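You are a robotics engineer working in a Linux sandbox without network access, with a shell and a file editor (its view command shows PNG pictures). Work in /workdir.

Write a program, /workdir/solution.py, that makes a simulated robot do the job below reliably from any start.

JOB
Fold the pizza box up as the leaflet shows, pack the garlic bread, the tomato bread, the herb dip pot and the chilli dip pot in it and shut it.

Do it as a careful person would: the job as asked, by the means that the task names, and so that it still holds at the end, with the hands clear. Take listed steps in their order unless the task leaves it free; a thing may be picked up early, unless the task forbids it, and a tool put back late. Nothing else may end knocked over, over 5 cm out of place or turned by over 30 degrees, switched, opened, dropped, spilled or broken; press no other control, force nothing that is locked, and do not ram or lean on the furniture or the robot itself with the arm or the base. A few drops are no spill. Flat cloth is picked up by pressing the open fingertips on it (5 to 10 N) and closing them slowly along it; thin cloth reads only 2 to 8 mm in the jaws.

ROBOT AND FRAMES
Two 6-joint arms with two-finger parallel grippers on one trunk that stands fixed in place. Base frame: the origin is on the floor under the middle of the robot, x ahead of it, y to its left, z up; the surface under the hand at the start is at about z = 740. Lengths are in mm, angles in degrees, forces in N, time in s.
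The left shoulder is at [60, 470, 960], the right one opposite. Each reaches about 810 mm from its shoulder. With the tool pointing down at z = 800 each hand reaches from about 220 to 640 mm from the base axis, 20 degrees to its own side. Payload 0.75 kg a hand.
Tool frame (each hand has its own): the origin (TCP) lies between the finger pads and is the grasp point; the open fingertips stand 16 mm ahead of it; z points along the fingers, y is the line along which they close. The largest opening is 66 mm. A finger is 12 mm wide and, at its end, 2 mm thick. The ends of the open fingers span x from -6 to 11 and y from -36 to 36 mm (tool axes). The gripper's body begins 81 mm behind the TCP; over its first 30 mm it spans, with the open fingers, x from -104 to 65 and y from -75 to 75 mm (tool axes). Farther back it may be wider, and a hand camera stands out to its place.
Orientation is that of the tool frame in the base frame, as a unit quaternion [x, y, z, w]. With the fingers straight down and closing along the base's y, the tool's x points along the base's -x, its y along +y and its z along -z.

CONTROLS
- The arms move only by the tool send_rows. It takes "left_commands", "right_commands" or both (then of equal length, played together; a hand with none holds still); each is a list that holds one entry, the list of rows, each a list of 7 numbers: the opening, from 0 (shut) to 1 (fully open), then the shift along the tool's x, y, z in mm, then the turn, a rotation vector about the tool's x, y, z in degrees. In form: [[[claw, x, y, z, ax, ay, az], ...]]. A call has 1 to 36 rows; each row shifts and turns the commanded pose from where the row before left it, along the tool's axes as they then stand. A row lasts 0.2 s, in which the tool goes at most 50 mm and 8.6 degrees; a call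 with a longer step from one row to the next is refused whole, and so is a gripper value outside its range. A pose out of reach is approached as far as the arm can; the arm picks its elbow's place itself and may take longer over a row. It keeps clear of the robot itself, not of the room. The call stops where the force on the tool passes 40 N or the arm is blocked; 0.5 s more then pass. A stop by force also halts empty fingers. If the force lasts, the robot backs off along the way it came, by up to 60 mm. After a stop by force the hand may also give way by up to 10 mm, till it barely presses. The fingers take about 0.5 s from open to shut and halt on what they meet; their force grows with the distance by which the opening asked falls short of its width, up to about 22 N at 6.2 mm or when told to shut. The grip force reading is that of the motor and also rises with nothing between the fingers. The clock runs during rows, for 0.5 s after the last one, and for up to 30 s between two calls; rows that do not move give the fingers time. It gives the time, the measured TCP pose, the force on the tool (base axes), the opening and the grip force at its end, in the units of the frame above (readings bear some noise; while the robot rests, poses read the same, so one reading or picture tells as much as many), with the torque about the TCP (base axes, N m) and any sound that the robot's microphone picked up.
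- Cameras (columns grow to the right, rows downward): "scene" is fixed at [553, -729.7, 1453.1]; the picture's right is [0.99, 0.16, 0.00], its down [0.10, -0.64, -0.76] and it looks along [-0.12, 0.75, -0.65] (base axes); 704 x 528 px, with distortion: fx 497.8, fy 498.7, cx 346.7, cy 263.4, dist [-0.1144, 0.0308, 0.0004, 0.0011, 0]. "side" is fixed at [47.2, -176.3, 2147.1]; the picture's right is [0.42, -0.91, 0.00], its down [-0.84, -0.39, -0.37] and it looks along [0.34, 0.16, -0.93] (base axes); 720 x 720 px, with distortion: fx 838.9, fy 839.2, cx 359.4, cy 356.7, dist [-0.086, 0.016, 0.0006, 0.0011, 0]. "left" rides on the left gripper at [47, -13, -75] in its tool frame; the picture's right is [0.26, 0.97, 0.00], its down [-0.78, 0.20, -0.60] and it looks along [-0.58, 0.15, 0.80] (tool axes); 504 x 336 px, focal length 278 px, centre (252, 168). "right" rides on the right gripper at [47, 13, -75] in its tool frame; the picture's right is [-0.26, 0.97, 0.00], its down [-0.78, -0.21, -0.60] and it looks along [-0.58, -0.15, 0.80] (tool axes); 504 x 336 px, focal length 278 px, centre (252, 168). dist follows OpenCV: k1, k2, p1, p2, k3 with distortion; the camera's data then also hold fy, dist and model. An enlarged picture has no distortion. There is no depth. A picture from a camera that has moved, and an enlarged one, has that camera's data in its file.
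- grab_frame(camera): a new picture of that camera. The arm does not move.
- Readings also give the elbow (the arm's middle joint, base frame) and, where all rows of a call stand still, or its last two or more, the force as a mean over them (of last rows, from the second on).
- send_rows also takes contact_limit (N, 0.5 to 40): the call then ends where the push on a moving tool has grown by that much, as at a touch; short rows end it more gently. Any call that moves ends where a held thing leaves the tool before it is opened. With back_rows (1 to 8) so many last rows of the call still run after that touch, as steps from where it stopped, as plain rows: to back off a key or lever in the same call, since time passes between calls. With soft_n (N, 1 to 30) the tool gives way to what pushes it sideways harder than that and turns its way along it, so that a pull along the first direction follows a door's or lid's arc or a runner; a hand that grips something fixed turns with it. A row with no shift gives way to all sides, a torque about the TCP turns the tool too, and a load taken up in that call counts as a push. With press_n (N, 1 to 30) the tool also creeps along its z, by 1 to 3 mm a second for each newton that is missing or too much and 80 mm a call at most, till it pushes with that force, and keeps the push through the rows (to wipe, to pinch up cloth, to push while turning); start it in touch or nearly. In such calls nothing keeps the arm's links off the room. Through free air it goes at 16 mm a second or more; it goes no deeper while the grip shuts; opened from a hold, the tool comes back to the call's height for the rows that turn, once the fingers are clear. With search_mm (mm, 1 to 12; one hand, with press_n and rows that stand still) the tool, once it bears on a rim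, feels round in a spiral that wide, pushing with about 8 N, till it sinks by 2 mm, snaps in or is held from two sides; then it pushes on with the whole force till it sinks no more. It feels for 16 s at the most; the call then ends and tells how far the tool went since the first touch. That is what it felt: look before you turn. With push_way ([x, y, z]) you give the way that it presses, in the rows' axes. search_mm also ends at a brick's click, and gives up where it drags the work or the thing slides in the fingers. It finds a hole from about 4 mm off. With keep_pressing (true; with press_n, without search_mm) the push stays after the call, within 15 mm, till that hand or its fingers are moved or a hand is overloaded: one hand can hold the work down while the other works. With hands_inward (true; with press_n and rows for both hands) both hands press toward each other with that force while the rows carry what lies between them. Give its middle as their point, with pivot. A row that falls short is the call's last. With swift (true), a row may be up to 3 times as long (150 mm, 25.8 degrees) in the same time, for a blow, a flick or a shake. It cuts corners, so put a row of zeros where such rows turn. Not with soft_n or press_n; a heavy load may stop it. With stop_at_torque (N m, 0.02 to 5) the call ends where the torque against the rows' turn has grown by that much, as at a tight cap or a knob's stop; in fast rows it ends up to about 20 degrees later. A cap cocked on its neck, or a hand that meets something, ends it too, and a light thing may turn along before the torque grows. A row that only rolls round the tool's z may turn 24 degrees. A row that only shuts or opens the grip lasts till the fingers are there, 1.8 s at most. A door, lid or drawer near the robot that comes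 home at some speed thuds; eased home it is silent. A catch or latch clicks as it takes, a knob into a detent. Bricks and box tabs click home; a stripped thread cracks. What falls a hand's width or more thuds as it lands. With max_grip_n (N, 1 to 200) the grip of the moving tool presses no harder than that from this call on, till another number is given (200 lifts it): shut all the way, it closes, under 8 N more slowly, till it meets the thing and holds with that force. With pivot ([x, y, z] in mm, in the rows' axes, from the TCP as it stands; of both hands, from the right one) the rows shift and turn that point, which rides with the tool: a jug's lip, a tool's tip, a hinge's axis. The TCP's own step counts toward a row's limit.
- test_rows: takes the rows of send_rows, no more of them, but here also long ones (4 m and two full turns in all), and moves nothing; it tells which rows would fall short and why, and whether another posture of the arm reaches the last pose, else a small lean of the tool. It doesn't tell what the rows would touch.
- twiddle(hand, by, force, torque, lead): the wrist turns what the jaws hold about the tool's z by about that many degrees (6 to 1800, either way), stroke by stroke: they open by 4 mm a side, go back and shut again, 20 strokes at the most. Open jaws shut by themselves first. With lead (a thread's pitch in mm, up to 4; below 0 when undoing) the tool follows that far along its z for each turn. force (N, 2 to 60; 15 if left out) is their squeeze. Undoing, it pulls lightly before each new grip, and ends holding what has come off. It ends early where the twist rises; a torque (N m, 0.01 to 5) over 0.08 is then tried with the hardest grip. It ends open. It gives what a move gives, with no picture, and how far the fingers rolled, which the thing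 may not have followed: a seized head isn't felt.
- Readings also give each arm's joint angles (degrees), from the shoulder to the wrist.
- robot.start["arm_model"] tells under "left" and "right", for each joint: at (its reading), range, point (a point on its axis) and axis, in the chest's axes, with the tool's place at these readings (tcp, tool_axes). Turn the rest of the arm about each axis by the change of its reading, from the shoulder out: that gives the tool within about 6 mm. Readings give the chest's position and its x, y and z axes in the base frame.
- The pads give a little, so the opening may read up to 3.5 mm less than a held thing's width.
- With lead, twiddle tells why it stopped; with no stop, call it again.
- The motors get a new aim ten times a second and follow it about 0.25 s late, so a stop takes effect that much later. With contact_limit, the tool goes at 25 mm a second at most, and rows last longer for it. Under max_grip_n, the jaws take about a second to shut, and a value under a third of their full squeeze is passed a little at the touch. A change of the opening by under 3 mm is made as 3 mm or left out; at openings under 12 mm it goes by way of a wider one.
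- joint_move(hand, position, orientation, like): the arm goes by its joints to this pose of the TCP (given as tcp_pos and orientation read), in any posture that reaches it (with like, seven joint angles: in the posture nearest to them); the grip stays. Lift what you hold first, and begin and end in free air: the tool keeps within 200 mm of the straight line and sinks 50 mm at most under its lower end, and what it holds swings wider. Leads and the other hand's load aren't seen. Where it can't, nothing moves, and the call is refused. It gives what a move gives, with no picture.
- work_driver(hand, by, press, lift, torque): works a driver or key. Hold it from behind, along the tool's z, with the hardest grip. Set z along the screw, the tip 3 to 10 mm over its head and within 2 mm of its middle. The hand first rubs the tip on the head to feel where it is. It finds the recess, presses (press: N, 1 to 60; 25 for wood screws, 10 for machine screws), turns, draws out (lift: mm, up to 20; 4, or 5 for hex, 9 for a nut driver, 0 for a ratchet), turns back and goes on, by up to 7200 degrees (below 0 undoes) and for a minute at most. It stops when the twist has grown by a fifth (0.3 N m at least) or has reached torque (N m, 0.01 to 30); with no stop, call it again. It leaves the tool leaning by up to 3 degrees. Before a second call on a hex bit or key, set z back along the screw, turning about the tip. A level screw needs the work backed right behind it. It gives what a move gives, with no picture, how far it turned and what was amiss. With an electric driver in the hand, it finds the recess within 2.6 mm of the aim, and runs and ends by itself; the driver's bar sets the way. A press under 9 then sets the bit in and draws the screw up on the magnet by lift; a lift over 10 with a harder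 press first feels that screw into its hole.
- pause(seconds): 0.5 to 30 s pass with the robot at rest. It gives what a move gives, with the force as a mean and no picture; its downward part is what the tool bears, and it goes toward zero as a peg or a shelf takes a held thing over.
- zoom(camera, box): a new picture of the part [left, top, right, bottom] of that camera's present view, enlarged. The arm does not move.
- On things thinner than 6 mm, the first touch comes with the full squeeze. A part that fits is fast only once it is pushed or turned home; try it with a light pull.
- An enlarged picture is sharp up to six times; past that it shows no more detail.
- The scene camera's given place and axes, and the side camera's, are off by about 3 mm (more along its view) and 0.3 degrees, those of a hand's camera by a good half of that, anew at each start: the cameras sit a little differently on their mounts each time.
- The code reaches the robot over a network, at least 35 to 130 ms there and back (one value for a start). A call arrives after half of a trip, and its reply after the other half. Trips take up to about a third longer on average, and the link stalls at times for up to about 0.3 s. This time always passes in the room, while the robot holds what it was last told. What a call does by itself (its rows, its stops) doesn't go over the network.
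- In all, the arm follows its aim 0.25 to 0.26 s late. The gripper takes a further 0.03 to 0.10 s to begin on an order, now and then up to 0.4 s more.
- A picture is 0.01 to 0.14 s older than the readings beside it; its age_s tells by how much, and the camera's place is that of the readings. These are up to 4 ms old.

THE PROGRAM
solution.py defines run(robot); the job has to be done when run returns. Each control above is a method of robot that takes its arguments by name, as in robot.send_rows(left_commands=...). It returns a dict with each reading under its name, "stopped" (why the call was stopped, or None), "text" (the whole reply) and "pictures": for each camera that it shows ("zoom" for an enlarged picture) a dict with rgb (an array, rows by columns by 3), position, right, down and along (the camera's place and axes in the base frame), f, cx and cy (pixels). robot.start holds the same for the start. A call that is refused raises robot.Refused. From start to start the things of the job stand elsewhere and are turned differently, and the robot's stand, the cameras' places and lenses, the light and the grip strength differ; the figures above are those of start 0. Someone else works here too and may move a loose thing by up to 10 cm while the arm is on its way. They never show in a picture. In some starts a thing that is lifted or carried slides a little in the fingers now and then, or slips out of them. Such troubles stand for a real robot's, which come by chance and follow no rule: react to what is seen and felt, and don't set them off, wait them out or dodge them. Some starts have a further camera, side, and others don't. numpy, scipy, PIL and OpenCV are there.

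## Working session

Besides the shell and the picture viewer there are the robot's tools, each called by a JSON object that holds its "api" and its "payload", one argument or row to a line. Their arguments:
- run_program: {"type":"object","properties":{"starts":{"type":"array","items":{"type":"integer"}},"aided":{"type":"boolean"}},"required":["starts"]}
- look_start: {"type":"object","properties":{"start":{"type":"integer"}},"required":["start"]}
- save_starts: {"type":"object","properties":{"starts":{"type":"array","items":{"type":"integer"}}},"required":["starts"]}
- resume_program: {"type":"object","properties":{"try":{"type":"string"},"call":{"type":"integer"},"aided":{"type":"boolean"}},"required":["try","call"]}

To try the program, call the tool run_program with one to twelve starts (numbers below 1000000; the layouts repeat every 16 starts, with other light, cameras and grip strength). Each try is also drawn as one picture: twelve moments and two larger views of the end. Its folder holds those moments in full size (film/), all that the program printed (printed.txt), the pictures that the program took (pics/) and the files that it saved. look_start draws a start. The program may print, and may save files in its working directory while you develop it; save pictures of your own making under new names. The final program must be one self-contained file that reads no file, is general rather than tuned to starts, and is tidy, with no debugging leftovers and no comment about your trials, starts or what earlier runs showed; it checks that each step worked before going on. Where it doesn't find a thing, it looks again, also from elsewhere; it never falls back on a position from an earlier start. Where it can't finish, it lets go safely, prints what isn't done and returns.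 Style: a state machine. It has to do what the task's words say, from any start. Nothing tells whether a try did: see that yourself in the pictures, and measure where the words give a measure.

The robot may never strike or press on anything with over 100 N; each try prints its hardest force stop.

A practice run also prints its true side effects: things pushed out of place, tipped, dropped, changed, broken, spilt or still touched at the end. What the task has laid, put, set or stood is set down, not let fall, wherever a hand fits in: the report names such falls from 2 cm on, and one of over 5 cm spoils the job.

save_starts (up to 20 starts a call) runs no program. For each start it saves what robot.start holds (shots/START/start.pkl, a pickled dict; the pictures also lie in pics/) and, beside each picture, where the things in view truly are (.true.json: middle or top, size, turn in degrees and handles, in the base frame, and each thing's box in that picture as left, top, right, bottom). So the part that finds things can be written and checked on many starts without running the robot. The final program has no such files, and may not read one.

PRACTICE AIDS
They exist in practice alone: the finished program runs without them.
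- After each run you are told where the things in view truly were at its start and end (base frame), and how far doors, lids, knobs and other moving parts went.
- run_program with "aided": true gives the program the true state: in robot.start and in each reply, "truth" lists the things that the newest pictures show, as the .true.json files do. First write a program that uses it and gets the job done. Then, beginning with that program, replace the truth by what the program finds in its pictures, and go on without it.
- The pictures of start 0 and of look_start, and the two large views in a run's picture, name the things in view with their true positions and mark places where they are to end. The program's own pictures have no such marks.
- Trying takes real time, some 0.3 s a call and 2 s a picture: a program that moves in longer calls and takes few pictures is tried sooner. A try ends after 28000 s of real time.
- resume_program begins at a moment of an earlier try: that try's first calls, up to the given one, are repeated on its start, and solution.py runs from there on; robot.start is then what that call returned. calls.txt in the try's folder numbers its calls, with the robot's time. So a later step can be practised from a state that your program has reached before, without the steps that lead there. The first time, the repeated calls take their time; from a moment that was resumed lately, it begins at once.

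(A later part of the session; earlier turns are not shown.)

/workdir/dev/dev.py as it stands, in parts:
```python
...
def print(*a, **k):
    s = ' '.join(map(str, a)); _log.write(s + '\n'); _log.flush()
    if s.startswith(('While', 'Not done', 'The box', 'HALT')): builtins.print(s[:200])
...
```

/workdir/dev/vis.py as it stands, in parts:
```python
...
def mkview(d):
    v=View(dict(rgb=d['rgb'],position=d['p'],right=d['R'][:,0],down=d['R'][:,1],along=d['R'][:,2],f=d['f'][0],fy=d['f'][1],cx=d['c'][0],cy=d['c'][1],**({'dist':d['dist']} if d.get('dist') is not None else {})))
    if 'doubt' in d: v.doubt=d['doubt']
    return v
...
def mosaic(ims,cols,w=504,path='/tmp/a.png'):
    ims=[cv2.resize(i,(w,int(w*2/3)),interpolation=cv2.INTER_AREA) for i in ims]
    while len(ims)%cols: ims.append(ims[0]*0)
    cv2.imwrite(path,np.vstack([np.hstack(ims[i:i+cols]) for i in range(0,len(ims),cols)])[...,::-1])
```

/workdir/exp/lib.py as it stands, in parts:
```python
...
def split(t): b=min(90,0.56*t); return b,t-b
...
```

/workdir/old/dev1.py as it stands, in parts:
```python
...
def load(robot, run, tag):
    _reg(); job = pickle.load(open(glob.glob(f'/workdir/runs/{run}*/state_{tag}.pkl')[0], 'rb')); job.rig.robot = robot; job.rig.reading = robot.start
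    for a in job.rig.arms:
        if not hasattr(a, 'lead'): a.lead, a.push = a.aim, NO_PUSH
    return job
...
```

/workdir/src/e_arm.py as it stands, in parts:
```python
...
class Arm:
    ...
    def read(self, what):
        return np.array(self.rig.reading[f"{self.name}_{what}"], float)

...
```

```bash
cd /workdir && cat src/g_fold.py
```

```text
# ------------------------------------------------------------------- folding

# Where on its crease each panel is worked, and how far it reaches from there.
CREASES = {"near wall": (vec(-91.5, 40, 1.5), 48), "far wall": (vec(91.5, 40, 1.5), 48),
           "near wing": (vec(-87.2, -282, 1.5), 39.8), "far wing": (vec(87.2, -282, 1.5), 39.8),
           "inner wall": (vec(0, 151.3, 1.5), 47.4), "flap": (vec(0, -327.5, 1.5), 38.3)}
# The least angle for each. The wings have to clear the side walls, while the flap has to stay springy.
LID_EDGES = {"far wing": 89, "near wing": 89, "flap": 62}
# Only friction lifts a flat panel's edge. If it slips off, the outer finger dips lower or the grip is harder.
PRYING_WAYS = ((0, 17), (0.7, 17), (0, 200))


def heading(angle, out=Y):
    """The way along a panel that has risen from `out` by an angle, and the way out of its outer face."""
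    return out * cos(angle) + Z * sin(angle), out * sin(angle) - Z * cos(angle)


def on_inner_wall(wall, slope, r, off):
    """A point r along the inner wall and `off` outside it, given the slopes of front wall and inner wall."""
    along, outside = heading(slope)
    return vec(0, 96.3, 1.5) + 47.7 * heading(wall)[0] + 7 * heading((wall + slope) / 2)[0] + r * along + off * outside


def on_lid(wall, lid, s, off=0):
    """A point s along the lid and `off` outside it, given the angles of back wall and lid."""
    along, outside = heading(wall + lid, -Y)
    return vec(0, -96.5, 1.5) + 48 * heading(wall, -Y)[0] + s * along + off * outside


class Folder(Worker):
    """The ways of folding card."""

    def pry(self, arm, name, hold=None):
        """Lifts a flat panel a little: one finger presses behind its crease, the other levers its edge up."""
        (crease, length), out = CREASES[name], PANELS[name][1]

        def lever(R, roll, width):
            T = turn(cross(out, Z), roll)
            return At(crease + (length - 61.5) * out + 1.5 * Z + corner_lift(R) + T @ out * width / 2, T @ R)

        def way(R):
            last = lever(R, 12, OPEN)
            pressing = [lever(R, *stage)._replace(push=-21 * Z) for stage in ((-2.6, OPEN), (22, 58), (44, 40))]
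            return pressing + [last._replace(p=last.p + 60 * Z)]

        R = self.prepare(on_box(arm, across(out), way), hold)
        dip, grip = PRYING_WAYS[self.tries[name] % len(PRYING_WAYS) if self.box[name] < 4 else 0]
        self.tries[name] += 1
        start, level = lever(R, -4, OPEN), -4
        self.go(arm, At(start.p + 7 * Z, start.R))
        arm.settle()
        self.unsure[name] = (20, 10)
        with suppress(Stopped):
            self.go(arm, At(start.p + 1.5 * Z, step=4), At(push=-21 * Z))
            while level < 0 and arm.read("wrist_torque") @ self.box.B @ cross(out, Z) > -0.3:
                level += 0.6
                self.go(arm, lever(R, level, OPEN))
            self.go(arm, lever(R, level - dip, OPEN)._replace(push=-21 * Z - 4.5 * out))
            arm.grip(0, max_grip_n=grip)
            DEBUG_W(arm)
            behind, rolls = np.clip(arm.width() - length, 0, 26), np.r_[0:14:1.5, 16, 20:45:4.9]
            widths = [behind * cos(roll) + math.sqrt(length**2 - (behind * sin(roll))**2) for roll in rolls]
            arm.gap = min(widths[-1] - 3, widths[0] - 8)
            self.go(arm, *(lever(R, roll, width)._replace(push=-21 * Z - 4.5 * out * (roll < 20))
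                           for roll, width in zip(rolls, widths)), At(push=-14 * Z, rows=5))
            DEBUG_W(arm)
        DEBUG_W(arm, True)
        # The pressing fingertip digs into the card, and comes out of it as the hand rolls back.
        rolled = np.linalg.norm(rotvec(arm.aimed()[1] @ (self.box.B @ R).T))
        self.go(arm, At(gap=min(arm.width() + 8, OPEN), push=-4 * Z, rows=4),
                *(lever(R, roll, OPEN)._replace(gap=OPEN, push=NO_PUSH, rows=3) for roll in (30, 12) if roll < rolled), max_grip_n=200)
        arm.leave(OPEN)

    def bend(self, arm, name, past, seconds, rest, hold=None, deepest=26):
        """Pinches a raised panel, stands it up and rolls it `past` the upright for some seconds."""
        (crease, length), out = CREASES[name], PANELS[name][1]

        def pinched(R, angle, roll=0):
            along, outside = heading(angle, out)
            depth = min(deepest, length * sin(max(self.box[name], 14)) - 4.5)
            width = (depth * cos(angle) + CARD) / sin(angle)
            T = turn(cross(out, Z), roll)
            p = length * along + 1.5 * outside - out * width / 2 - depth * Z
            return At(crease + T @ p, T @ R, min(width + 22, OPEN))

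        def way(R):
            return [pinched(R, max(self.box[name], 14))] + [pinched(R, 90, roll) for roll in (0, past / 2, past)]

        R = self.prepare(on_box(arm, across(out), way), hold)
        self.go(arm, way(R)[0])
        arm.settle(1.5)
        self.unsure[name] = (rest, 14)
        arm.grip(0, max_grip_n=200)
        rising = [pinched(R, angle) for angle in np.linspace(max(self.box[name], 14), 90, 8)[1:]]
        rolling = [pinched(R, 90, roll) for roll in np.linspace(0, past, 2 + past // 7)]
        self.go(arm, *(s._replace(gap=0, push=-3 * Z) for s in rising + rolling))
        DEBUG_W(arm, True)
        if seconds:
            self.rig.wait(seconds)
        self.go(arm, *(s._replace(gap=0) for s in rolling[-2::-1]))
        arm.leave(40)

    def press_over(self, arm, name, end, hold):
        """Presses a panel that stands about half way over on to its parent, so that it rests a little past upright."""
        (crease, length), out = CREASES[name], PANELS[name][1]

        def pressing(R, angle, share=1.0):
            along, outside = heading(angle, out)
            return At(crease + (length - 9) * along + 2.5 * outside - 25.5 * out, R, 50, -share * max(angle - 80, 0) * 0.16 * outside)

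        def behind(R):
            edge = length * cos(min(self.box[name], 80)) + 8
            return At(crease + (edge - 25.5) * out + max((length - 7) * sin(self.box[name]) - 7, 8) * Z, R, 50)

        R = self.prepare(on_box(arm, across(out), lambda R: [behind(R), pressing(R, 90), pressing(R, end)]), hold)
        self.unsure[name] = (0.66 * end - 10, 12)
        self.go(arm, behind(R))
        self.go(arm, *(pressing(R, angle) for angle in np.linspace(80, end, 10)), step=6)
        DEBUG_MISS(self, arm)
        self.rig.wait(8)
        self.go(arm, *(pressing(R, angle, 0.5) for angle in np.linspace(end, 70, 8)[1:]))
        arm.leave()

    def ear_move(self, arm, name):
        """Pinching an ear from above and turning the hand about its crease."""
        out, ahead = SIDES[name.split()[0]] * X, PANELS[name][1]

        def turned(posture, angle, gap=None):
            flip, lean, tilt = posture
            T = turn(cross(out, ahead), angle)
            R = turn(Y, -tilt) @ turn(X, lean) @ T @ axes(flip * ahead)
            slack, inward = 6 + 30 * abs(R[2, 1]), T @ -out
            p = (91.5 + 28.5 * cos(self.box[PANELS[name][0]])) * out + 93.2 * ahead + 30 * Z + 44 * T @ ahead + inward * (slack - 3) / 4 + 16 * R[:, 2]
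            return At(p, R, gap or slack, inward * angle / 100)

        options = [(0.6 * abs(lean) + tilt, (flip, lean * -arm.side, tilt))
                   for flip in (1, -1) for lean in (0, 8, 16, 24, 30, -10) for tilt in (0, 8)]
        return on_box(arm, options, lambda posture: [turned(posture, min(self.box[name], 0), 30)] + [
            turned(posture, angle) for angle in (30, 60, 90, 120, 152)]), turned

    def turn_ear(self, arm, name, hold):
        move, turned = self.ear_move(arm, name)
        posture = self.prepare(move, hold, inset=72)
        start, wall = min(self.box[name], 90), PANELS[name][0]
        self.go(arm, turned(posture, start, 30)._replace(push=NO_PUSH))
        arm.settle(1.5)
        self.unsure.update({name: (start, 25), wall: (self.box[wall] - 3, 6)})
        self.pinch(arm, f"the {name}")
        self.unsure[name] = (88, 20)
        arm.grip(turned(posture, start).gap, 4)
        self.go(arm, *(turned(posture, angle) for angle in np.linspace(start, 152, 16)[1:]))
        self.rig.wait(7)
        with suppress(Stopped):
            self.go(arm, *(turned(posture, angle) for angle in np.linspace(152, 90, 5)[1:]))
        arm.leave(24)

    def lift_front(self):
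        """Gets a finger under the inner wall's edge, pinches it and draws the front wall up by it."""
        arm = self.left

        def scooping(R, wall, slope, beyond, tilt=25, gap=OPEN):
            edge = on_inner_wall(wall, slope, 47.7, 1.5)
            tip = vec(0, edge[1] + beyond, max(edge[2] - 15, 1)) + corner_lift(R)
            return At(tip - heading(-tilt)[0] * gap / 2, turn(X, -tilt) @ R, gap)

        def pinched(R, wall, slope, width):
            return At(on_inner_wall(wall, slope, 47.7, 1.5) - Y * width / 2 - 14 * Z, R, 0)

        def way(R):
            wall, slope = self.box["front wall"], min(self.box.slope("inner wall"), 90)
            return [scooping(R, wall, slope, 8), scooping(R, wall, slope, -9),
                    scooping(R, max(wall + 4, 12), max(slope + 4, 32), -7, 15, 50)] + [
                pinched(R, *stage) for stage in ((20, 45, 14), (45, 70, 6), (70, 90, 3), (88, 105, 3)) if stage[0] > wall + 4]

        R = self.prepare(on_box(arm, across(Y), way), "floor from behind", 90, self.locking_moves())
        first, *rest = way(R)
        self.go(arm, At(first.p + 5 * Z))
        arm.settle(1.5)
        self.unsure.update({"front wall": (10, 15), "wall top": (13, 6), "inner wall": (7, 7)})
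        self.go(arm, first._replace(push=-3 * Z, rows=3), rest[0], rest[1]._replace(push=NO_PUSH), *rest[2:], step=5, max_grip_n=200)
        self.pinch(arm, "the inner wall")
        self.unsure["front wall"] = (50, 15)
        self.rig.wait(5)
        self.go(arm, pinched(R, 65, 80, 3), step=8)
        arm.leave(OPEN, 40)

    def locking_moves(self):
        """The left hand squeezing the double wall, and the right one lying across its top,
        with its camera on one side of the near wall or the other."""
        def lying(posture):
            u, spin, lean = posture
            R, top = turn(Z, spin) @ axes(Y, -lean * Y), vec(u, 102, 58)
            return [At(top + vec(0, -100, 62), R, 0), At(top + 14 * Z, R, 0), At(top, R, 0, -28 * Z)]

        return [on_box(self.left, [(0, axes(X)), (5, axes(-X))], lambda R: [At(vec(0, 150, 90), R), At(vec(0, 90, 16), R)]),
                on_box(self.right, [(abs(lean - 72) / 2, (u, spin, lean)) for lean in (72, 67, 76)
                                    for u, spin in ((-50, 0), (-80, -13))], lying, TOUCHING)]

    def roll_front(self):
        """Rolls the inner wall over the ears into the box and leaves the double wall squeezed."""
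        arm, (squeezing, lying) = self.left, self.locking_moves()

        def pushing(R, wall, slope, gap=None, force=0, tilt=15, clear=0):
            if slope <= 105:
                tip = on_inner_wall(wall, slope, 47.7, 1.5) + vec(0, 9 + clear, -12)
            else:
                slack = 4 * max(sin(slope), 0) + 3 * np.clip((230 - slope) / 40, 0, 1)
                tip = on_inner_wall(wall, slope, 38, 2.5) + (slack + clear) * Y
            gap = gap or min(OPEN, (101 - tip[1]) / cos(tilt))
            return At(tip + heading(-tilt)[0] * gap / 2, turn(X, -tilt) @ R, gap, -force * heading(slope)[1])

        def righting(R, wall, clear=0):
            tip = vec(0, 99 + 47.7 * cos(wall) + clear, np.clip(47.7 * sin(wall) - 14, 2, 28))
            return At(tip - heading(-35)[0] * OPEN / 2, turn(X, -35) @ R, OPEN, -4 * Y * (wall > 80))

        def way(R):
            wall, slope = self.box["front wall"], self.box.slope("inner wall")
            stages = [(65, 85, 50, 1), (75, 105, 50, 1), (84, 120, 60, 2), (87, 135, 66, 2), (88, 150, 66, 2),
                      (88, 165, 66, 3), (88, 180, 66, 4), (88, 195, 56, 4), (88, 210, None, 5), (88, 225, None, 5, 8),
                      (89, 240, None, 5, 0)]
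            if slope - wall > 55:
                # An inner wall that has been rolled before is too limp to draw the front wall up.
                return [righting(R, min(wall, 80), 10), righting(R, (wall + 88) / 2), righting(R, 88)] + [
                    pushing(R, *stage) for stage in stages[-3:]]
            return [pushing(R, wall, slope, 50 if slope < 105 else OPEN, clear=clear) for clear in (10, 0)] + [
                pushing(R, *stage) for stage in stages if stage[1] > slope + 3]

        R = self.prepare(on_box(arm, squeezing.options, way, TOUCHING), "floor from behind", 90, [lying], 50)
        self.unsure.update({"front wall": (65, 25), "wall top": (55, 20), "inner wall": (65, 30)})
        self.go(arm, way(R)[0])
        self.go(arm, *way(R)[1:], step=6)
        DEBUG_TELL(self, "rolled", arm)
        self.squeeze_front(R)

    def squeeze_front(self, R):
        """Squeezes the double wall. The hand rolls meanwhile, which lifts the tabs over the floor to their slots."""
        arm = self.left

        def squeezing(tilt, width, rows=4):
            return At(vec(0, 98, 49) + turn(X, tilt) @ vec(0, -width / 2, -30), turn(X, tilt) @ R, 0, 3 * Y, rows=rows)

        for _ in range(3):
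            gap = arm.width() + 12
            tip = vec(0, ((arm.pose()[0] - self.box.origin) @ self.box.V) - arm.width() / 2 + 2, 16)
            self.go(arm, At(tip + heading(14)[0] * gap / 2, turn(X, 14) @ R, gap, 4 * Y, rows=4))
            self.go(arm, squeezing(14, 26, 5), At(rows=2), squeezing(9, 19), squeezing(4, 14), squeezing(0, 11),
                    squeezing(-5, 9), At(rows=2), squeezing(0, 9)._replace(push=NO_PUSH), At(rows=2))
            DEBUG_TELL(self, "squeezed", arm)
            if 4 < arm.width() < 11:
                return
        raise Trouble("the inner wall has not gone in")

    def press_tabs_home(self):
        """The right hand presses on the double wall's top while the left one drags the inner wall down."""
        left, right, lying = self.left, self.right, self.locking_moves()[1]
        clicks, gripped = self.rig.clicks, left.aimed()[0]
        self.release()
        far, near, down = lying.way(self.posture_for(lying), self.box)
        right.move(At(right.aimed()[0] - 80 * self.box.V + 30 * Z))
        self.swing(right, far)
        for ahead in (0, 5, -3):
            right.move(At(near.p + ahead * self.box.V))
            right.settle()
            right.move(At(down.p + ahead * self.box.V, step=3), At(push=-16 * Z, rows=4))
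            for force in (24, 29):
                if right.read("contact_force")[2] < 28:
                    right.move(At(push=-force * Z, rows=3), At(rows=2))
            DEBUG_TELL(self, 'pressed', right)
            left.move(At(gripped - 7 * Z, push=-23 * Z, rows=5), At(rows=2))
            DEBUG_TELL(self, 'dragged', left)
            left.move(At(push=NO_PUSH), At(gripped, gap=14, rows=3), At(rows=2))
            DEBUG_TELL(self, 'opened', right)
            if self.rig.clicks == clicks:
                left.grip(0, 3)
            right.move(At(push=NO_PUSH), At(near.p))
            if self.rig.clicks > clicks:
                break
        right.move(far)
        left.leave(50)
        if self.rig.clicks > clicks:
            self.box = self.box.folded({"wall top": 86, "inner wall": 94})
            self.unsure = {"front wall": (88, 6)}

    def press_down(self, spot, out, gap, force, seconds, inset=80):
        """Presses on a place of the box with the tips of the left hand."""
        arm = self.left
        R = self.prepare(on_box(arm, across(out, (0, 8, 16)), lambda R: [At(spot + corner_lift(R), R, gap)]), inset=inset)
        self.go(arm, At(spot + corner_lift(R) + 12 * Z), At(spot + corner_lift(R), step=4), At(push=-force * Z, rows=3))
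        DEBUG_MISS(self, arm)
        self.rig.wait(seconds)
        arm.leave()

    def lift_lid(self):
        """Takes the flap, draws back wall and lid upright, and lays them back for the work on wings and flap."""
        arm = self.right

        def holding(R, wall, lid, pull=0, r=19):
            return At(on_lid(wall, lid, 183) + r * heading(60, -Y)[0], turn(X, 30) @ R, 0, pull * heading(wall + lid, -Y)[0])

        def way(R):
            wall, lid = self.box["back wall"], self.box["lid"]
            edge = on_lid(wall, lid, 183) + 38.3 * heading(wall + lid + max(self.box["flap"], 16), -Y)[0]
            return [At(edge + vec(0, 7, -8), turn(X, 20) @ R, 28), holding(R, wall, lid, r=28), holding(R, wall, lid)] + [
                holding(R, *stage) for stage in ((20, 3, 2), (40, 5, 4), (62, 8, 7), (82, 10, 10)) if stage[0] > wall + 5]

        R = self.prepare(on_box(arm, across(Y, (0, 8, 16)), way, TOUCHING), "floor from the front")
        around, standing, deeper, *rising = way(R)
        self.go(arm, around)
        arm.settle(1.5)
        self.unsure.update({"flap": (20, 15)})
        arm.grip(0, max_grip_n=200)
        self.go(arm, standing, step=6)
        self.go(arm, At(gap=13, rows=3), deeper._replace(gap=13, rows=3))
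        self.pinch(arm, "the flap")
        self.unsure.update({"back wall": (20, 20), "lid": (0, 10), "flap": (5, 15)})
        self.go(arm, *rising, step=12)
        DEBUG_SNAP(self, "lid up")
        self.pinch(arm, "the flap")
        self.go(arm, *(holding(R, *stage) for stage in ((62, 8, 4), (40, 5, 3), (20, 3, 3), (0, 0, 3))), step=12)
        arm.move(At(push=-5 * Z))
        self.box, self.unsure = as_held(self.box, "lid"), {"flap": (25, 15)}
        self.hold("lid")
        arm.leave(30)

    def prop_lid(self, hold):
        """Lifts the lid by its near wing, so that it stays far enough off the table for a hand to get under it."""
        arm = self.right

        def holding(posture, wall, lid, pull=0):
            roll, follow = posture
            return At(on_lid(wall, lid, 60, -20) - 83 * X, turn(X, 18 - follow * (wall + lid)) @ turn(Y, roll) @ axes(Y), 0,
                      pull * heading(wall + lid, -Y)[0])

        def way(posture):
            wall = self.box["back wall"]
            return [holding(posture, wall, self.box["lid"])._replace(gap=30)] + [
                holding(posture, *stage) for stage in ((22, 3, 3), (42, 5, 6), (66, 6, 8)) if stage[0] > wall]

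        options = [(20 * (0.7 - follow) + abs(roll - 6) / 4, (roll, follow)) for roll in (6, -3, -10) for follow in (0.7, 0.55, 0.4)]
        posture = self.prepare(on_box(arm, options, way, TOUCHING), hold)
        DEBUG("   prop", posture)
        self.go(arm, way(posture)[0])
        self.pinch(arm, "the wing")
        self.unsure.update({"back wall": (20, 12), "lid": (0, 6), "near wing": (92, 8)})
        self.go(arm, *way(posture)[1:], step=10)
        DEBUG_SNAP(self, "propping")
        self.rig.wait(8)
        self.go(arm, holding(posture, 48, 4, 3), holding(posture, 32, 1), step=10)
        DEBUG_SNAP(self, "lowered")
        arm.leave(30)

    def closing_moves(self):
        """The right hand pushing the lid up and over from below, and the left one keeping the box in place."""
        def pushing(wall, lid, s, lean, gap, force=0):
            return At(on_lid(wall, lid, s, 2.5) - heading(lean)[0] * gap / 2, turn(X, lean) @ axes(X), gap, force * Y)

        def under(_):
            wall = min(self.box.slope("lid"), 40)
            stages = [(18, 1, 165, 64, 0), (28, 4, 165, 68, 0), (45, 10, 150, 70, 0), (58, 15, 115, 72, 20),
                      (68, 17, 80, 72, 50, 1), (78, 18, 60, 72, 66, 3), (90, 18, 57, 72, 66, 5)]
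            first = pushing(max(wall - 5, 4), 0, 168, np.interp(wall, [9, 18], [50, 66]), 0)
            return [At(first.p + vec(0, -50, 60), turn(X, 50) @ axes(X), 0), At(first.p + vec(0, -38, 3), first.R, 0),
                    first] + [pushing(*stage) for stage in stages if stage[0] > wall]

        def over(_):
            return [pushing(*stage) for stage in ((90, 38, 54, 62, 66, 6), (90, 55, 52, 50, 66, 6), (90, 66, 54, 42, 66, 3))]

        def stopping(R):
            return [At(vec(0, 93, 27), R, 28)] + [
                At(vec(0, 98.5, z) + heading(180 - lean)[0] * gap / 2, turn(X, -lean) @ R, gap, -force * Y)
                for lean, gap, z, force in ((0, 26, 32, 3), (20, 40, 34, 5), (40, 50, 36, 5), (60, 40, 36, 5), (60, 28, 36, 5))]

        return (on_box(self.left, across(Y, (0,)), stopping, TOUCHING),
                on_box(self.right, [(0, None)], under, TOUCHING), on_box(self.right, [(0, None)], over, TOUCHING))

    def bring_lid_over(self):
        """Pushes the back wall up and the lid over till its wings have entered the box."""
        left, right, (stopping, under, over) = self.left, self.right, self.closing_moves()
        R = self.prepare(stopping, inset=100, also=(under, over))
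        pinching, *stop = stopping.way(R, self.box)
        left.move(pinching)
        self.pinch(left, "the front wall", 5)
        left.move(At(push=-6 * Z))
        high, low, *rising = under.way(None, self.box)
        self.swing(right, high, 130)
        right.move(low)
        self.unsure.update({"back wall": (50, 25), "lid": (20, 20)})
        right.move(*rising, step=8)
        DEBUG_SNAP(self, "wall up")
        left.move(stop[0]._replace(rows=4), *stop[1:])
        for station in over.way(None, self.box):
            self.rig.play({right: right.line([station], 8), left: left.line([At(push=-station.push)])})
        away = At(stop[-1].p + 36 * self.box.V + 10 * Z, push=NO_PUSH)
        self.rig.play({right: right.line([At(push=NO_PUSH)]), left: left.line([away])})
        DEBUG_SNAP(self, "ajar")
        self.box = self.box.folded({"back wall": 89, "lid": 62})
        self.unsure.update({"back wall": (89, 3), "lid": (62, 10)})

    def tucking_move(self):
        """One finger on the lid takes it down while the other tucks the flap in behind the front wall."""
        def forked(R, slope, s, lean, gap, back=0, down=0):
            tip = on_lid(89, 91 - slope, s, 2)
            return At(tip + heading(-lean)[0] * gap / 2, turn(X, -lean) @ R, gap, -back * Y - down * Z)

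        def way(R):
            slope = max(180 - self.box.slope("lid"), 15)
            s = np.interp(self.box["flap"], [35, 70], [174, 159])
            return [forked(R, *stage) for stage in (
                (slope + 4, s, 20, 60), ((slope + 15) / 2, s, 20, 58), (15, s, 20, 56), (15, 153, 27, 46, 1),
                (14, 147, 34, 36, 2), (8, 146, 38, 34, 2, 1), (7, 149, 12, 44, 0, 1), (6, 149, 8, OPEN, 0, 2),
                (0, 149, 8, OPEN, 0, 5))]

        return on_box(self.left, across(Y, (0, 8)), way, TOUCHING)

    def back_up_lid(self):
        """Puts the right hand behind a lid that stands ajar, so that the box cannot slide away."""
        behind = self.closing_moves()[2].way(None, self.box)[-1]._replace(push=NO_PUSH)
        self.swing(self.right, behind._replace(p=behind.p + self.box.B @ vec(0, -50, 40)))
        self.unsure.update({"back wall": (88, 4), "lid": (max(self.box["lid"], 60), 10)})
        self.right.move(behind, step=8)

    def press_lid_shut(self):
        """Shuts the lid. The flap springs against the inner wall and holds it down."""
        arm, move = self.left, self.tucking_move()
        posture = self.hover(move, 40)
        if self.box.slope("lid") < 138:
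            self.unsure.update({"back wall": (60, 25), "lid": (35, 20), "near wing": (90, 12), "far wing": (90, 12)})
            raise Trouble("the wings have not entered the box")
        stations = move.way(posture, self.box)
        self.unsure.update({"back wall": (87, 4), "lid": (90, 15), "flap": (85, 15)})
        arm.move(*(station._replace(rows=5) for station in stations[:6]), step=5)
        DEBUG_TELL(self, "tuck", arm, (0, 60, 60), 110)
        arm.move(*(station._replace(rows=4) for station in stations[6:]), At(push=-7 * Z, rows=3), step=5)
        self.rig.wait(8)
        self.right.move(At(self.right.aimed()[0] + self.box.B @ vec(0, -40, 40), push=NO_PUSH))
        arm.move(At(push=NO_PUSH, rows=3), At(arm.aimed()[0] + 120 * Z), step=8)
        DEBUG_SNAP(self, "let go")
```

```bash
cd /workdir && cat src/b_cam.py && cat dev/vis.py && cat dev/regress.py && cat src/d_room.py
```

```text
# ------------------------------------------------------------------- cameras

class View:
    """A picture, what its colours tell, and the camera that took it."""

    def __init__(self, picture):
        self.rgb = np.asarray(picture["rgb"])
        self.p = np.array(picture["position"], float)
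        self.R = np.column_stack([picture["right"], picture["down"], picture["along"]])
        self.f = vec(picture["f"], picture.get("fy", picture["f"]))
        self.c = vec(picture["cx"], picture["cy"])
        self.dist = np.array(picture["dist"], float) if "dist" in picture else None
        self.size = vec(*self.rgb.shape[1::-1])
        self.doubt = vec(1.5, 1.5, 1.5)
        self.smooth = cv2.GaussianBlur(self.rgb.astype(np.float32), (0, 0), 0.7)
        bright = self.smooth.sum(-1)
        self.light = np.log(bright + 40)
        self.warm = self.smooth[..., 0] - self.smooth[..., 2]
        tint = self.warm / (bright + 60)
        robot = ((self.smooth.max(-1) < 75) & (np.abs(self.warm) < 16)).astype(np.uint8)
        self.hidden = cv2.dilate(cv2.erode(robot, np.ones((5, 5))), np.ones((11, 11)))
        self.card = np.clip((tint - 0.06) / 0.04, 0, 1)
        self.table = np.clip((-tint - 0.05) / 0.04, 0, 1) * (self.smooth[..., 2] > self.smooth[..., 1])
        evidence = (1.25 * self.card - 0.75 * self.table - 0.25) * (1 - self.hidden)
        self.evidence = cv2.resize(evidence.astype(np.float32), None, fx=0.5, fy=0.5, interpolation=cv2.INTER_AREA)

    def placed(self, p, R):
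        other = object.__new__(View)
        other.__dict__.update(self.__dict__, p=p, R=R)
        return other

    def moved(self, x, about):
        """The view from a camera that is shifted by x[:3] and turned by x[3:] about a point."""
        R = from_rotvec(x[3:])
        return self.placed(about + R @ (self.p - about) + x[:3], R @ self.R)

    def depth(self, P):
        return (P - self.p) @ self.R[:, 2]

    def project(self, P):
        d = (P - self.p) @ self.R
        a = d[..., :2] / np.maximum(d[..., 2:], 1e-3)
        if self.dist is not None:
            k1, k2, p1, p2, k3 = self.dist
            x, y = np.clip(a[..., 0], -1.5, 1.5), np.clip(a[..., 1], -1.5, 1.5)
            r = x * x + y * y
            s = 1 + k1 * r + k2 * r * r + k3 * r**3
            a = np.stack([x * s + 2 * p1 * x * y + p2 * (r + 2 * x * x),
                          y * s + p1 * (r + 2 * y * y) + 2 * p2 * x * y], -1)
        return self.c + self.f * a

    def normals(self, P, along, out):
        """Pixels of edge points, and the picture's unit vectors across the edge, to the side `out`."""
        q = self.project(P)
        n = (self.project(P + along) - q)[:, ::-1] * [1, -1]
        n /= np.maximum(np.linalg.norm(n, axis=1), 1e-9)[:, None]
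        return q, n * np.where(((self.project(P + out) - q) * n).sum(1) < 0, -1, 1)[:, None]

    def mask(self, polygons, scale=1.0):
        """The pixels that some flat polygons cover."""
        mask = np.zeros((self.size[::-1] * scale).round().astype(int), np.uint8)
        for P in polygons:
            d = self.depth(P) - 20
            if d.min() < 0:
                ahead = []
                for a, b, da, db in zip(P, np.roll(P, -1, 0), d, np.roll(d, -1)):
                    ahead += [a] * int(da > 0) + [a + (b - a) * da / (da - db + 1e-9)] * int(da * db < 0)
                P = np.array(ahead)
            if len(P):
                cv2.fillPoly(mask, [((self.project(P) * scale - 0.5) * 16).astype(np.int32)], 1, shift=4)
        return mask

    def from_above(self, image, corner, shape, mm, z):
        """An image as it lies on a level plane, zero where unseen. Index i runs along x, j along y."""
        i, j = np.indices(shape)
        q = self.project(np.stack([corner[0] + mm * i, corner[1] + mm * j, np.full(shape, z)], -1)) - 0.5
        return cv2.remap(image.astype(np.float32), np.clip(q, -9, 9999).astype(np.float32), None, cv2.INTER_LINEAR)


def sample(image, pixels, order=1, outside=np.nan):
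    return map_coordinates(image, [pixels[..., 1] - 0.5, pixels[..., 0] - 0.5], order=order, cval=outside)


def falls(image, hidden, q, n, reach):
    """Offsets along the normals, and how steeply the image falls at each."""
    s = np.arange(-reach - 1.5, reach + 1.6, 0.5)
    line = q[:, None] + s[None, :, None] * n[:, None]
    profile = sample(image, line)
    return s[2:-2], np.nan_to_num(profile[:, :-4] - profile[:, 4:]) * (sample(hidden, line[:, 2:-2], 0, 1) == 0)


def steepest(s, fall, least):
    """The offset of the steepest near fall along each normal, and which of them are clear edges."""
    k = np.clip(np.argmax(fall * np.exp(-(s / s[-1])**2 / 2), 1), 1, len(s) - 2)
    a, b, c = (fall[np.arange(len(k)), k + i] for i in (-1, 0, 1))
    offset = s[k] + 0.25 * np.clip((a - c) / np.minimum(a - 2 * b + c, -1e-6), -2, 2)
    return offset, (b > least) & (a > 0) & (c > 0)


import pickle,numpy as np,cv2,time,glob
for _f in ('a_geom','b_cam','c_box'): exec(open(f'/workdir/src/{_f}.py').read())
np.set_printoptions(precision=1,suppress=True,linewidth=200)
def mkview(d):
    v=View(dict(rgb=d['rgb'],position=d['p'],right=d['R'][:,0],down=d['R'][:,1],along=d['R'][:,2],f=d['f'][0],fy=d['f'][1],cx=d['c'][0],cy=d['c'][1],**({'dist':d['dist']} if d.get('dist') is not None else {})))
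    if 'doubt' in d: v.doubt=d['doubt']
    return v
def draw(v,box):
    im=v.rgb.copy(); e=box.edges(v); off,fd=find_edges(v,e,2.5)
    im[v.hidden>0]=im[v.hidden>0]//2+np.array([40,0,40],np.uint8)
    for q,o,f in zip(e.q,e.outer,fd): cv2.circle(im,tuple(((q-0.5)*4).round().astype(int).tolist()),4,((0,255,0) if o else (0,255,255)) if f else (255,0,0),-1,shift=2)
    return im
def mosaic(ims,cols,w=504,path='/tmp/a.png'):
    ims=[cv2.resize(i,(w,int(w*2/3)),interpolation=cv2.INTER_AREA) for i in ims]
    while len(ims)%cols: ims.append(ims[0]*0)
    cv2.imwrite(path,np.vstack([np.hstack(ims[i:i+cols]) for i in range(0,len(ims),cols)])[...,::-1])
"""regress.py tag [pattern]: tracks the saved looks again and lists gross errors; PATCH=file changes the code first"""
import sys, os; exec(open('/workdir/dev/vis.py').read())
from multiprocessing import Pool
cv2.setNumThreads(1)
if os.environ.get('PATCH'): exec(open(os.environ['PATCH']).read())
def one(f):
    d = pickle.load(open(f, 'rb')); T = d['true']; before = Box(d['before'])
    names = [k for k in d['unsure'] if k in T and k not in ('base', 'wall top', 'inner wall')]
    if before['lid'] > 50 or d['unsure'].get('lid', (0,))[0] > 50: names = [k for k in names if k != 'flap'] if T.get('lid', 0) > 85 else names
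    if before['back wall'] < 5 and d['unsure'].get('back wall', (0, 0)) == (20, 12): d['unsure'].pop('flap', 0); names = [k for k in names if k != 'flap']
    if not names: return None
    if any(abs(before[k] - T[k]) > 14 for k in T if k in NAMES and k not in d['unsure'] and k not in ('wall top', 'inner wall')): return None
    s = track([mkview(v) for v in d['views']], before, d['leeway'], d['unsure'])
    return f.split('/')[-2][-3:] + ':' + f[-7:-4], s.share, [(k, s.box[k], T[k]) for k in names]
if __name__ == '__main__':
    files = sorted(f for p in sys.argv[1:] for f in glob.glob(f'/workdir/runs/{p}/look_*.pkl'))
    with Pool(2) as p: res = [r for r in p.map(one, files, 4) if r]
    errs = np.array([abs(a - b) for _, _, e in res for _, a, b in e])
    print(len(res), 'looks', len(errs), 'angles; >4:', (errs > 4).sum(), '>8:', (errs > 8).sum(), '>15:', (errs > 15).sum(), 'low share', sum(r[1] < 0.6 for r in res))
    print('; '.join(f'{n} {k} {a:.0f}/{b:.0f}' for n, s, e in res for k, a, b in e if abs(a - b) > 8))
# ------------------------------------------------------ the things to be packed

# Length, width and height, and the place in the box.
THINGS = {"garlic bread": (vec(89, 48, 20), (35, 27)), "tomato bread": (vec(89, 48, 20), (-35, 27)),
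          "herb dip pot": (vec(53, 53, 22), (35, -50)), "chilli dip pot": (vec(53, 53, 22), (-35, -50))}


class Thing(namedtuple("Thing", "name x y yaw score")):
    """A bread or a pot where it was seen. A bread's length lies along `yaw`."""

    @property
    def is_bread(self):
        return "bread" in self.name

    @property
    def p(self):
        return vec(self.x, self.y, TABLE)

    def ring(self, z, scale=1.0):
        a = np.linspace(0, 2 * math.pi, 28, endpoint=False)
        round_ = np.column_stack([np.cos(a), np.sin(a), 0 * a])
        shape = np.sign(round_) * np.abs(round_)**(0.75 if self.is_bread else 1) * THINGS[self.name][0] / 2
        return self.p + z * Z + scale * shape @ rz(math.radians(self.yaw)).T


def strange(view, box):
    """Up to 1 where a picture shows something that is neither table nor card, -1 on those, 0 on the robot."""
    chroma = np.log((view.smooth[..., ::2] + 8) / (view.smooth[..., 1:2] + 8))
    coloured = np.maximum(view.card, (chroma < -0.12).all(-1))
    pale = np.clip((view.smooth.min(-1) - 130) / 60, 0, 1)
    result = np.maximum(coloured, 0.7 * pale) * (1 - view.table) - view.table
    on_box = cv2.dilate(view.mask(box.polygons()), np.ones((5, 5))) > 0
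    if (on_box & (view.card > 0.5)).sum() > 200:
        plain = on_box & (view.card > 0.5)
        off = chroma - np.median(chroma[plain], 0)
        deeper, other = off @ [0.8, -0.6], off @ [0.6, 0.8]
        lit = view.light > np.median(view.light[plain]) - 0.25
        odd = np.maximum(np.maximum(np.abs(other) / 0.09, -deeper / 0.18), deeper / np.where(lit, 0.16, 0.4))
        result = np.where(on_box, np.clip(3 * (odd - 1), -1, 1) * (1 - view.table) * (1 - view.hidden), result)
    return result.astype(np.float32)


def search_thing(views, box, name, around, reach, taken):
    """The best match for a thing's shape within `reach` of a place, other than the things `taken`."""
    mm, n = 3.0, int(reach / 3) + 24
    corner, shape = around[:2] - n * mm, (2 * n + 1, 2 * n + 1)
    maps = [strange(view, box) for view in views]
    tops = np.array([view.from_above(m, corner, shape, mm, TABLE + 20) for view, m in zip(views, maps)])
    evidence = (tops.sum(0) / np.maximum(np.abs(tops).sum(0), 0.7)).astype(np.float32)
    places = corner + mm * np.indices(shape).transpose(1, 2, 0)
    allowed = np.linalg.norm(places - around[:2], axis=-1) <= reach
    for other in taken:
        allowed &= np.linalg.norm(places - other.p[:2], axis=-1) > 42
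    best = Thing(name, *around[:2], 0, -1)
    for yaw in range(0, 180, 10) if best.is_bread else [0]:
        inner = np.zeros((47, 47), np.uint8)
        cv2.fillPoly(inner, [np.round(Thing(name, 0, 0, yaw, 0).ring(0)[:, 1::-1] / mm + 23).astype(np.int32)], 1)
        rim = cv2.dilate(inner, cv2.getStructuringElement(cv2.MORPH_ELLIPSE, (11, 11))) - inner
        kernel = (inner / inner.sum() - rim / rim.sum()).astype(np.float32) / 2
        score = np.where(allowed, cv2.filter2D(evidence, -1, kernel, borderType=cv2.BORDER_CONSTANT), -1)
        at = np.unravel_index(np.argmax(score), shape)
        if score[at] > best.score:
            best = Thing(name, *places[at], yaw, score[at])

    def covered(x):
        thing, total = best._replace(x=x[0], y=x[1], yaw=x[2]), 0
        body = np.r_[thing.ring(THINGS[name][0][2], 0.97), thing.ring(2, 0.97 if thing.is_bread else 0.82)]
        for view, m in zip(views, maps):
            if view.depth(body).min() > 20:
                mask = np.zeros(m.shape, np.uint8)
                cv2.fillConvexPoly(mask, cv2.convexHull(((view.project(body) - 0.5) * 16).astype(np.int32)), 1, shift=4)
                total += m[mask > 0].sum()
        return total - 0.5 * ((x - best[1:4])**2).sum()

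    return Thing(name, *climb(covered, vec(*best[1:4]), [X, Y, 2 * Z][:2 + best.is_bread], 4, 0.5), best.score)


def redness(views, thing):
    """How much more red than green the top of a thing looks."""
    values = []
    for view in views:
        q = view.project(np.concatenate([thing.ring(20, scale) for scale in (0.3, 0.55, 0.8)]))
        red, green = (sample(view.smooth[..., c], q) + 8 for c in (0, 1))
        values += np.log(red / green)[(sample(view.hidden, q, 0, 1) == 0) & (sample(view.table, q) < 0.5)].tolist()
    return np.mean(values) if values else 0.0


def search_things(views, box):
    """Finds four things on the table. The longer two are the breads, and colour tells the rest."""
    names, spots = list(THINGS), []
    for _ in names:
        spots.append(max((search_thing(views, box, name, vec(500, y), 330, spots) for name in names[::2] for y in (330, -160)),
                         key=lambda thing: thing.score))
    matches = sorted(([search_thing(views, box, name, spot.p, 20, []) for name in names[::2]] for spot in spots),
                     key=lambda match: match[1].score - match[0].score)
    found = [thing for kind in (0, 1) for thing in sorted((match[kind] for match in matches[2 * kind:2 * kind + 2]),
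                                                          key=lambda thing: redness(views, thing))]
    return [thing._replace(name=name) for name, thing in zip(names, found)]


# ------------------------------------------------------------------ the room

class Room:
    """What stands in the hands' way. A place is free once the table has been seen through it."""

    CORNER, SHAPE, CELL = vec(100, -700, TABLE), (80, 140, 42), 10.0

    def __init__(self):
        self.x, self.y, self.z = self.CORNER[:, None, None, None] + self.CELL * np.indices(self.SHAPE)
        self.free = np.zeros(self.SHAPE, bool)
        self.blue = np.zeros(self.SHAPE[:2], bool)
        self.things = {}
        self.edge = None
        self.set_solid((self.x > 590 + 0.35 * (self.z - TABLE)) | (self.y < -340) & (self.z < TABLE + 160))

    def set_solid(self, solid):
        """Only at the back of the table does anything stand as high as the hands travel."""
        solid = solid & ((self.z < TABLE + 160) | (self.x > 570))
        robot = (self.x < 195) & (self.z < 865)
        outside, inside = (distance_transform_edt(part) * self.CELL for part in (~(solid | robot), solid | robot))
        self.distance = np.where(outside > 0, outside - self.CELL / 2, self.CELL / 2 - inside)

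    def carve(self, view, box):
        through = cv2.erode(np.maximum(view.table, view.card * view.mask(box.polygons())), np.ones((3, 3)))
        self.blue |= view.from_above(view.table, self.CORNER, self.SHAPE[:2], self.CELL, TABLE) > 0.9
        for k, z in enumerate(self.z[0, 0]):
            if z < view.p[2] - 30:
                self.free[..., k] |= view.from_above(through, self.CORNER, self.SHAPE[:2], self.CELL, z) > 0.9

    def build(self):
        """What is not free and stands on the table is solid. It may lean away from the robot."""
        rows = self.blue.sum(0) > 8
        self.edge = np.percentile(self.x[self.blue.argmax(0), 0, 0][rows], 25) - self.CELL / 2
        floor = ~self.free[..., 0] & (self.x[..., 0] > self.edge + 25)
        for thing in self.things.values():
            floor &= np.hypot(self.x[..., 0] - thing.x, self.y[..., 0] - thing.y) > THINGS[thing.name][0][0] / 2 + 28
        solid = np.zeros(self.SHAPE, bool)
        solid[..., 0] = cv2.morphologyEx(floor.astype(np.uint8), cv2.MORPH_OPEN, np.ones((3, 3)))
        for k in range(1, self.SHAPE[2]):
            solid[..., k] = ~self.free[..., k] & (solid[..., k - 1] | np.roll(solid[..., k - 1], k % 2, 0))
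        self.set_solid(solid)

    def clearance(self, P, radii=0.0, but=None):
        """The least distance of some balls from what stands in the room, but for one of the things."""
        least = (map_coordinates(self.distance, ((P - self.CORNER) / self.CELL).T, order=1, mode="nearest") - radii).min()
        for thing in self.things.values():
            if thing.name != but and np.abs(P - thing.p).max(1).min() < 130:
                least = min(least, (cdist(P, thing.ring(12, 0.8)).min(1) - radii).min() - 8)
        return least
```

```bash
cd /workdir && cat > dev/cardmap.py <<'EOF'
import sys; exec(open('/workdir/dev/vis.py').read())
import os
if os.environ.get('PATCH'): exec(open(os.environ['PATCH']).read())
ims=[]
for a in sys.argv[1:]:
    run,n=a.split(':'); d=pickle.load(open(glob.glob(f'/workdir/runs/{run}*/look_{int(n):04d}.pkl')[0],'rb'))
    for v in d['views']:
        v=mkview(v); ims.append(v.rgb.copy())
        m=np.dstack([v.card*255, v.hidden*80, v.table*255]).astype(np.uint8); ims.append(m)
        t=v.warm/(v.smooth.sum(-1)+60); ims.append(cv2.applyColorMap(np.clip(t*1000,0,255).astype(np.uint8),cv2.COLORMAP_JET)[...,::-1])
mosaic(ims,3)
EOF
python3 dev/cardmap.py 128_start197:97 128_start197:99 128_start197:121; python3 - <<'EOF'
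import pickle,numpy as np,cv2
d=pickle.load(open('/workdir/runs/128_start197/look_0097.pkl','rb')); rgb=d['views'][0]['rgb'].astype(float)
for n,(x,y) in dict(floor=(110,260),floor2=(115,300),card=(250,150),card2=(200,280),wall=(145,200),ear=(145,62),table=(450,40)).items():
    c=rgb[y-3:y+4,x-3:x+4].mean((0,1)); print(n,c.round(),round((c[0]-c[2])/(c.sum()+60),3), np.log((c[[0,2]]+8)/(c[1]+8)).round(2))
print(d['true'], d['unsure'])
EOF
```

```text
floor [199. 170. 151.] 0.083 [ 0.15 -0.11]
floor2 [193. 164. 147.] 0.082 [ 0.16 -0.1 ]
card [255. 206. 129.] 0.194 [ 0.2  -0.45]
card2 [254. 222. 149.] 0.154 [ 0.13 -0.39]
wall [239. 172. 106.] 0.231 [ 0.32 -0.46]
ear [221. 150.  92.] 0.246 [ 0.37 -0.46]
table [117. 137. 167.] -0.103 [-0.15  0.18]
{} {'near wall': (55, 14)}
```

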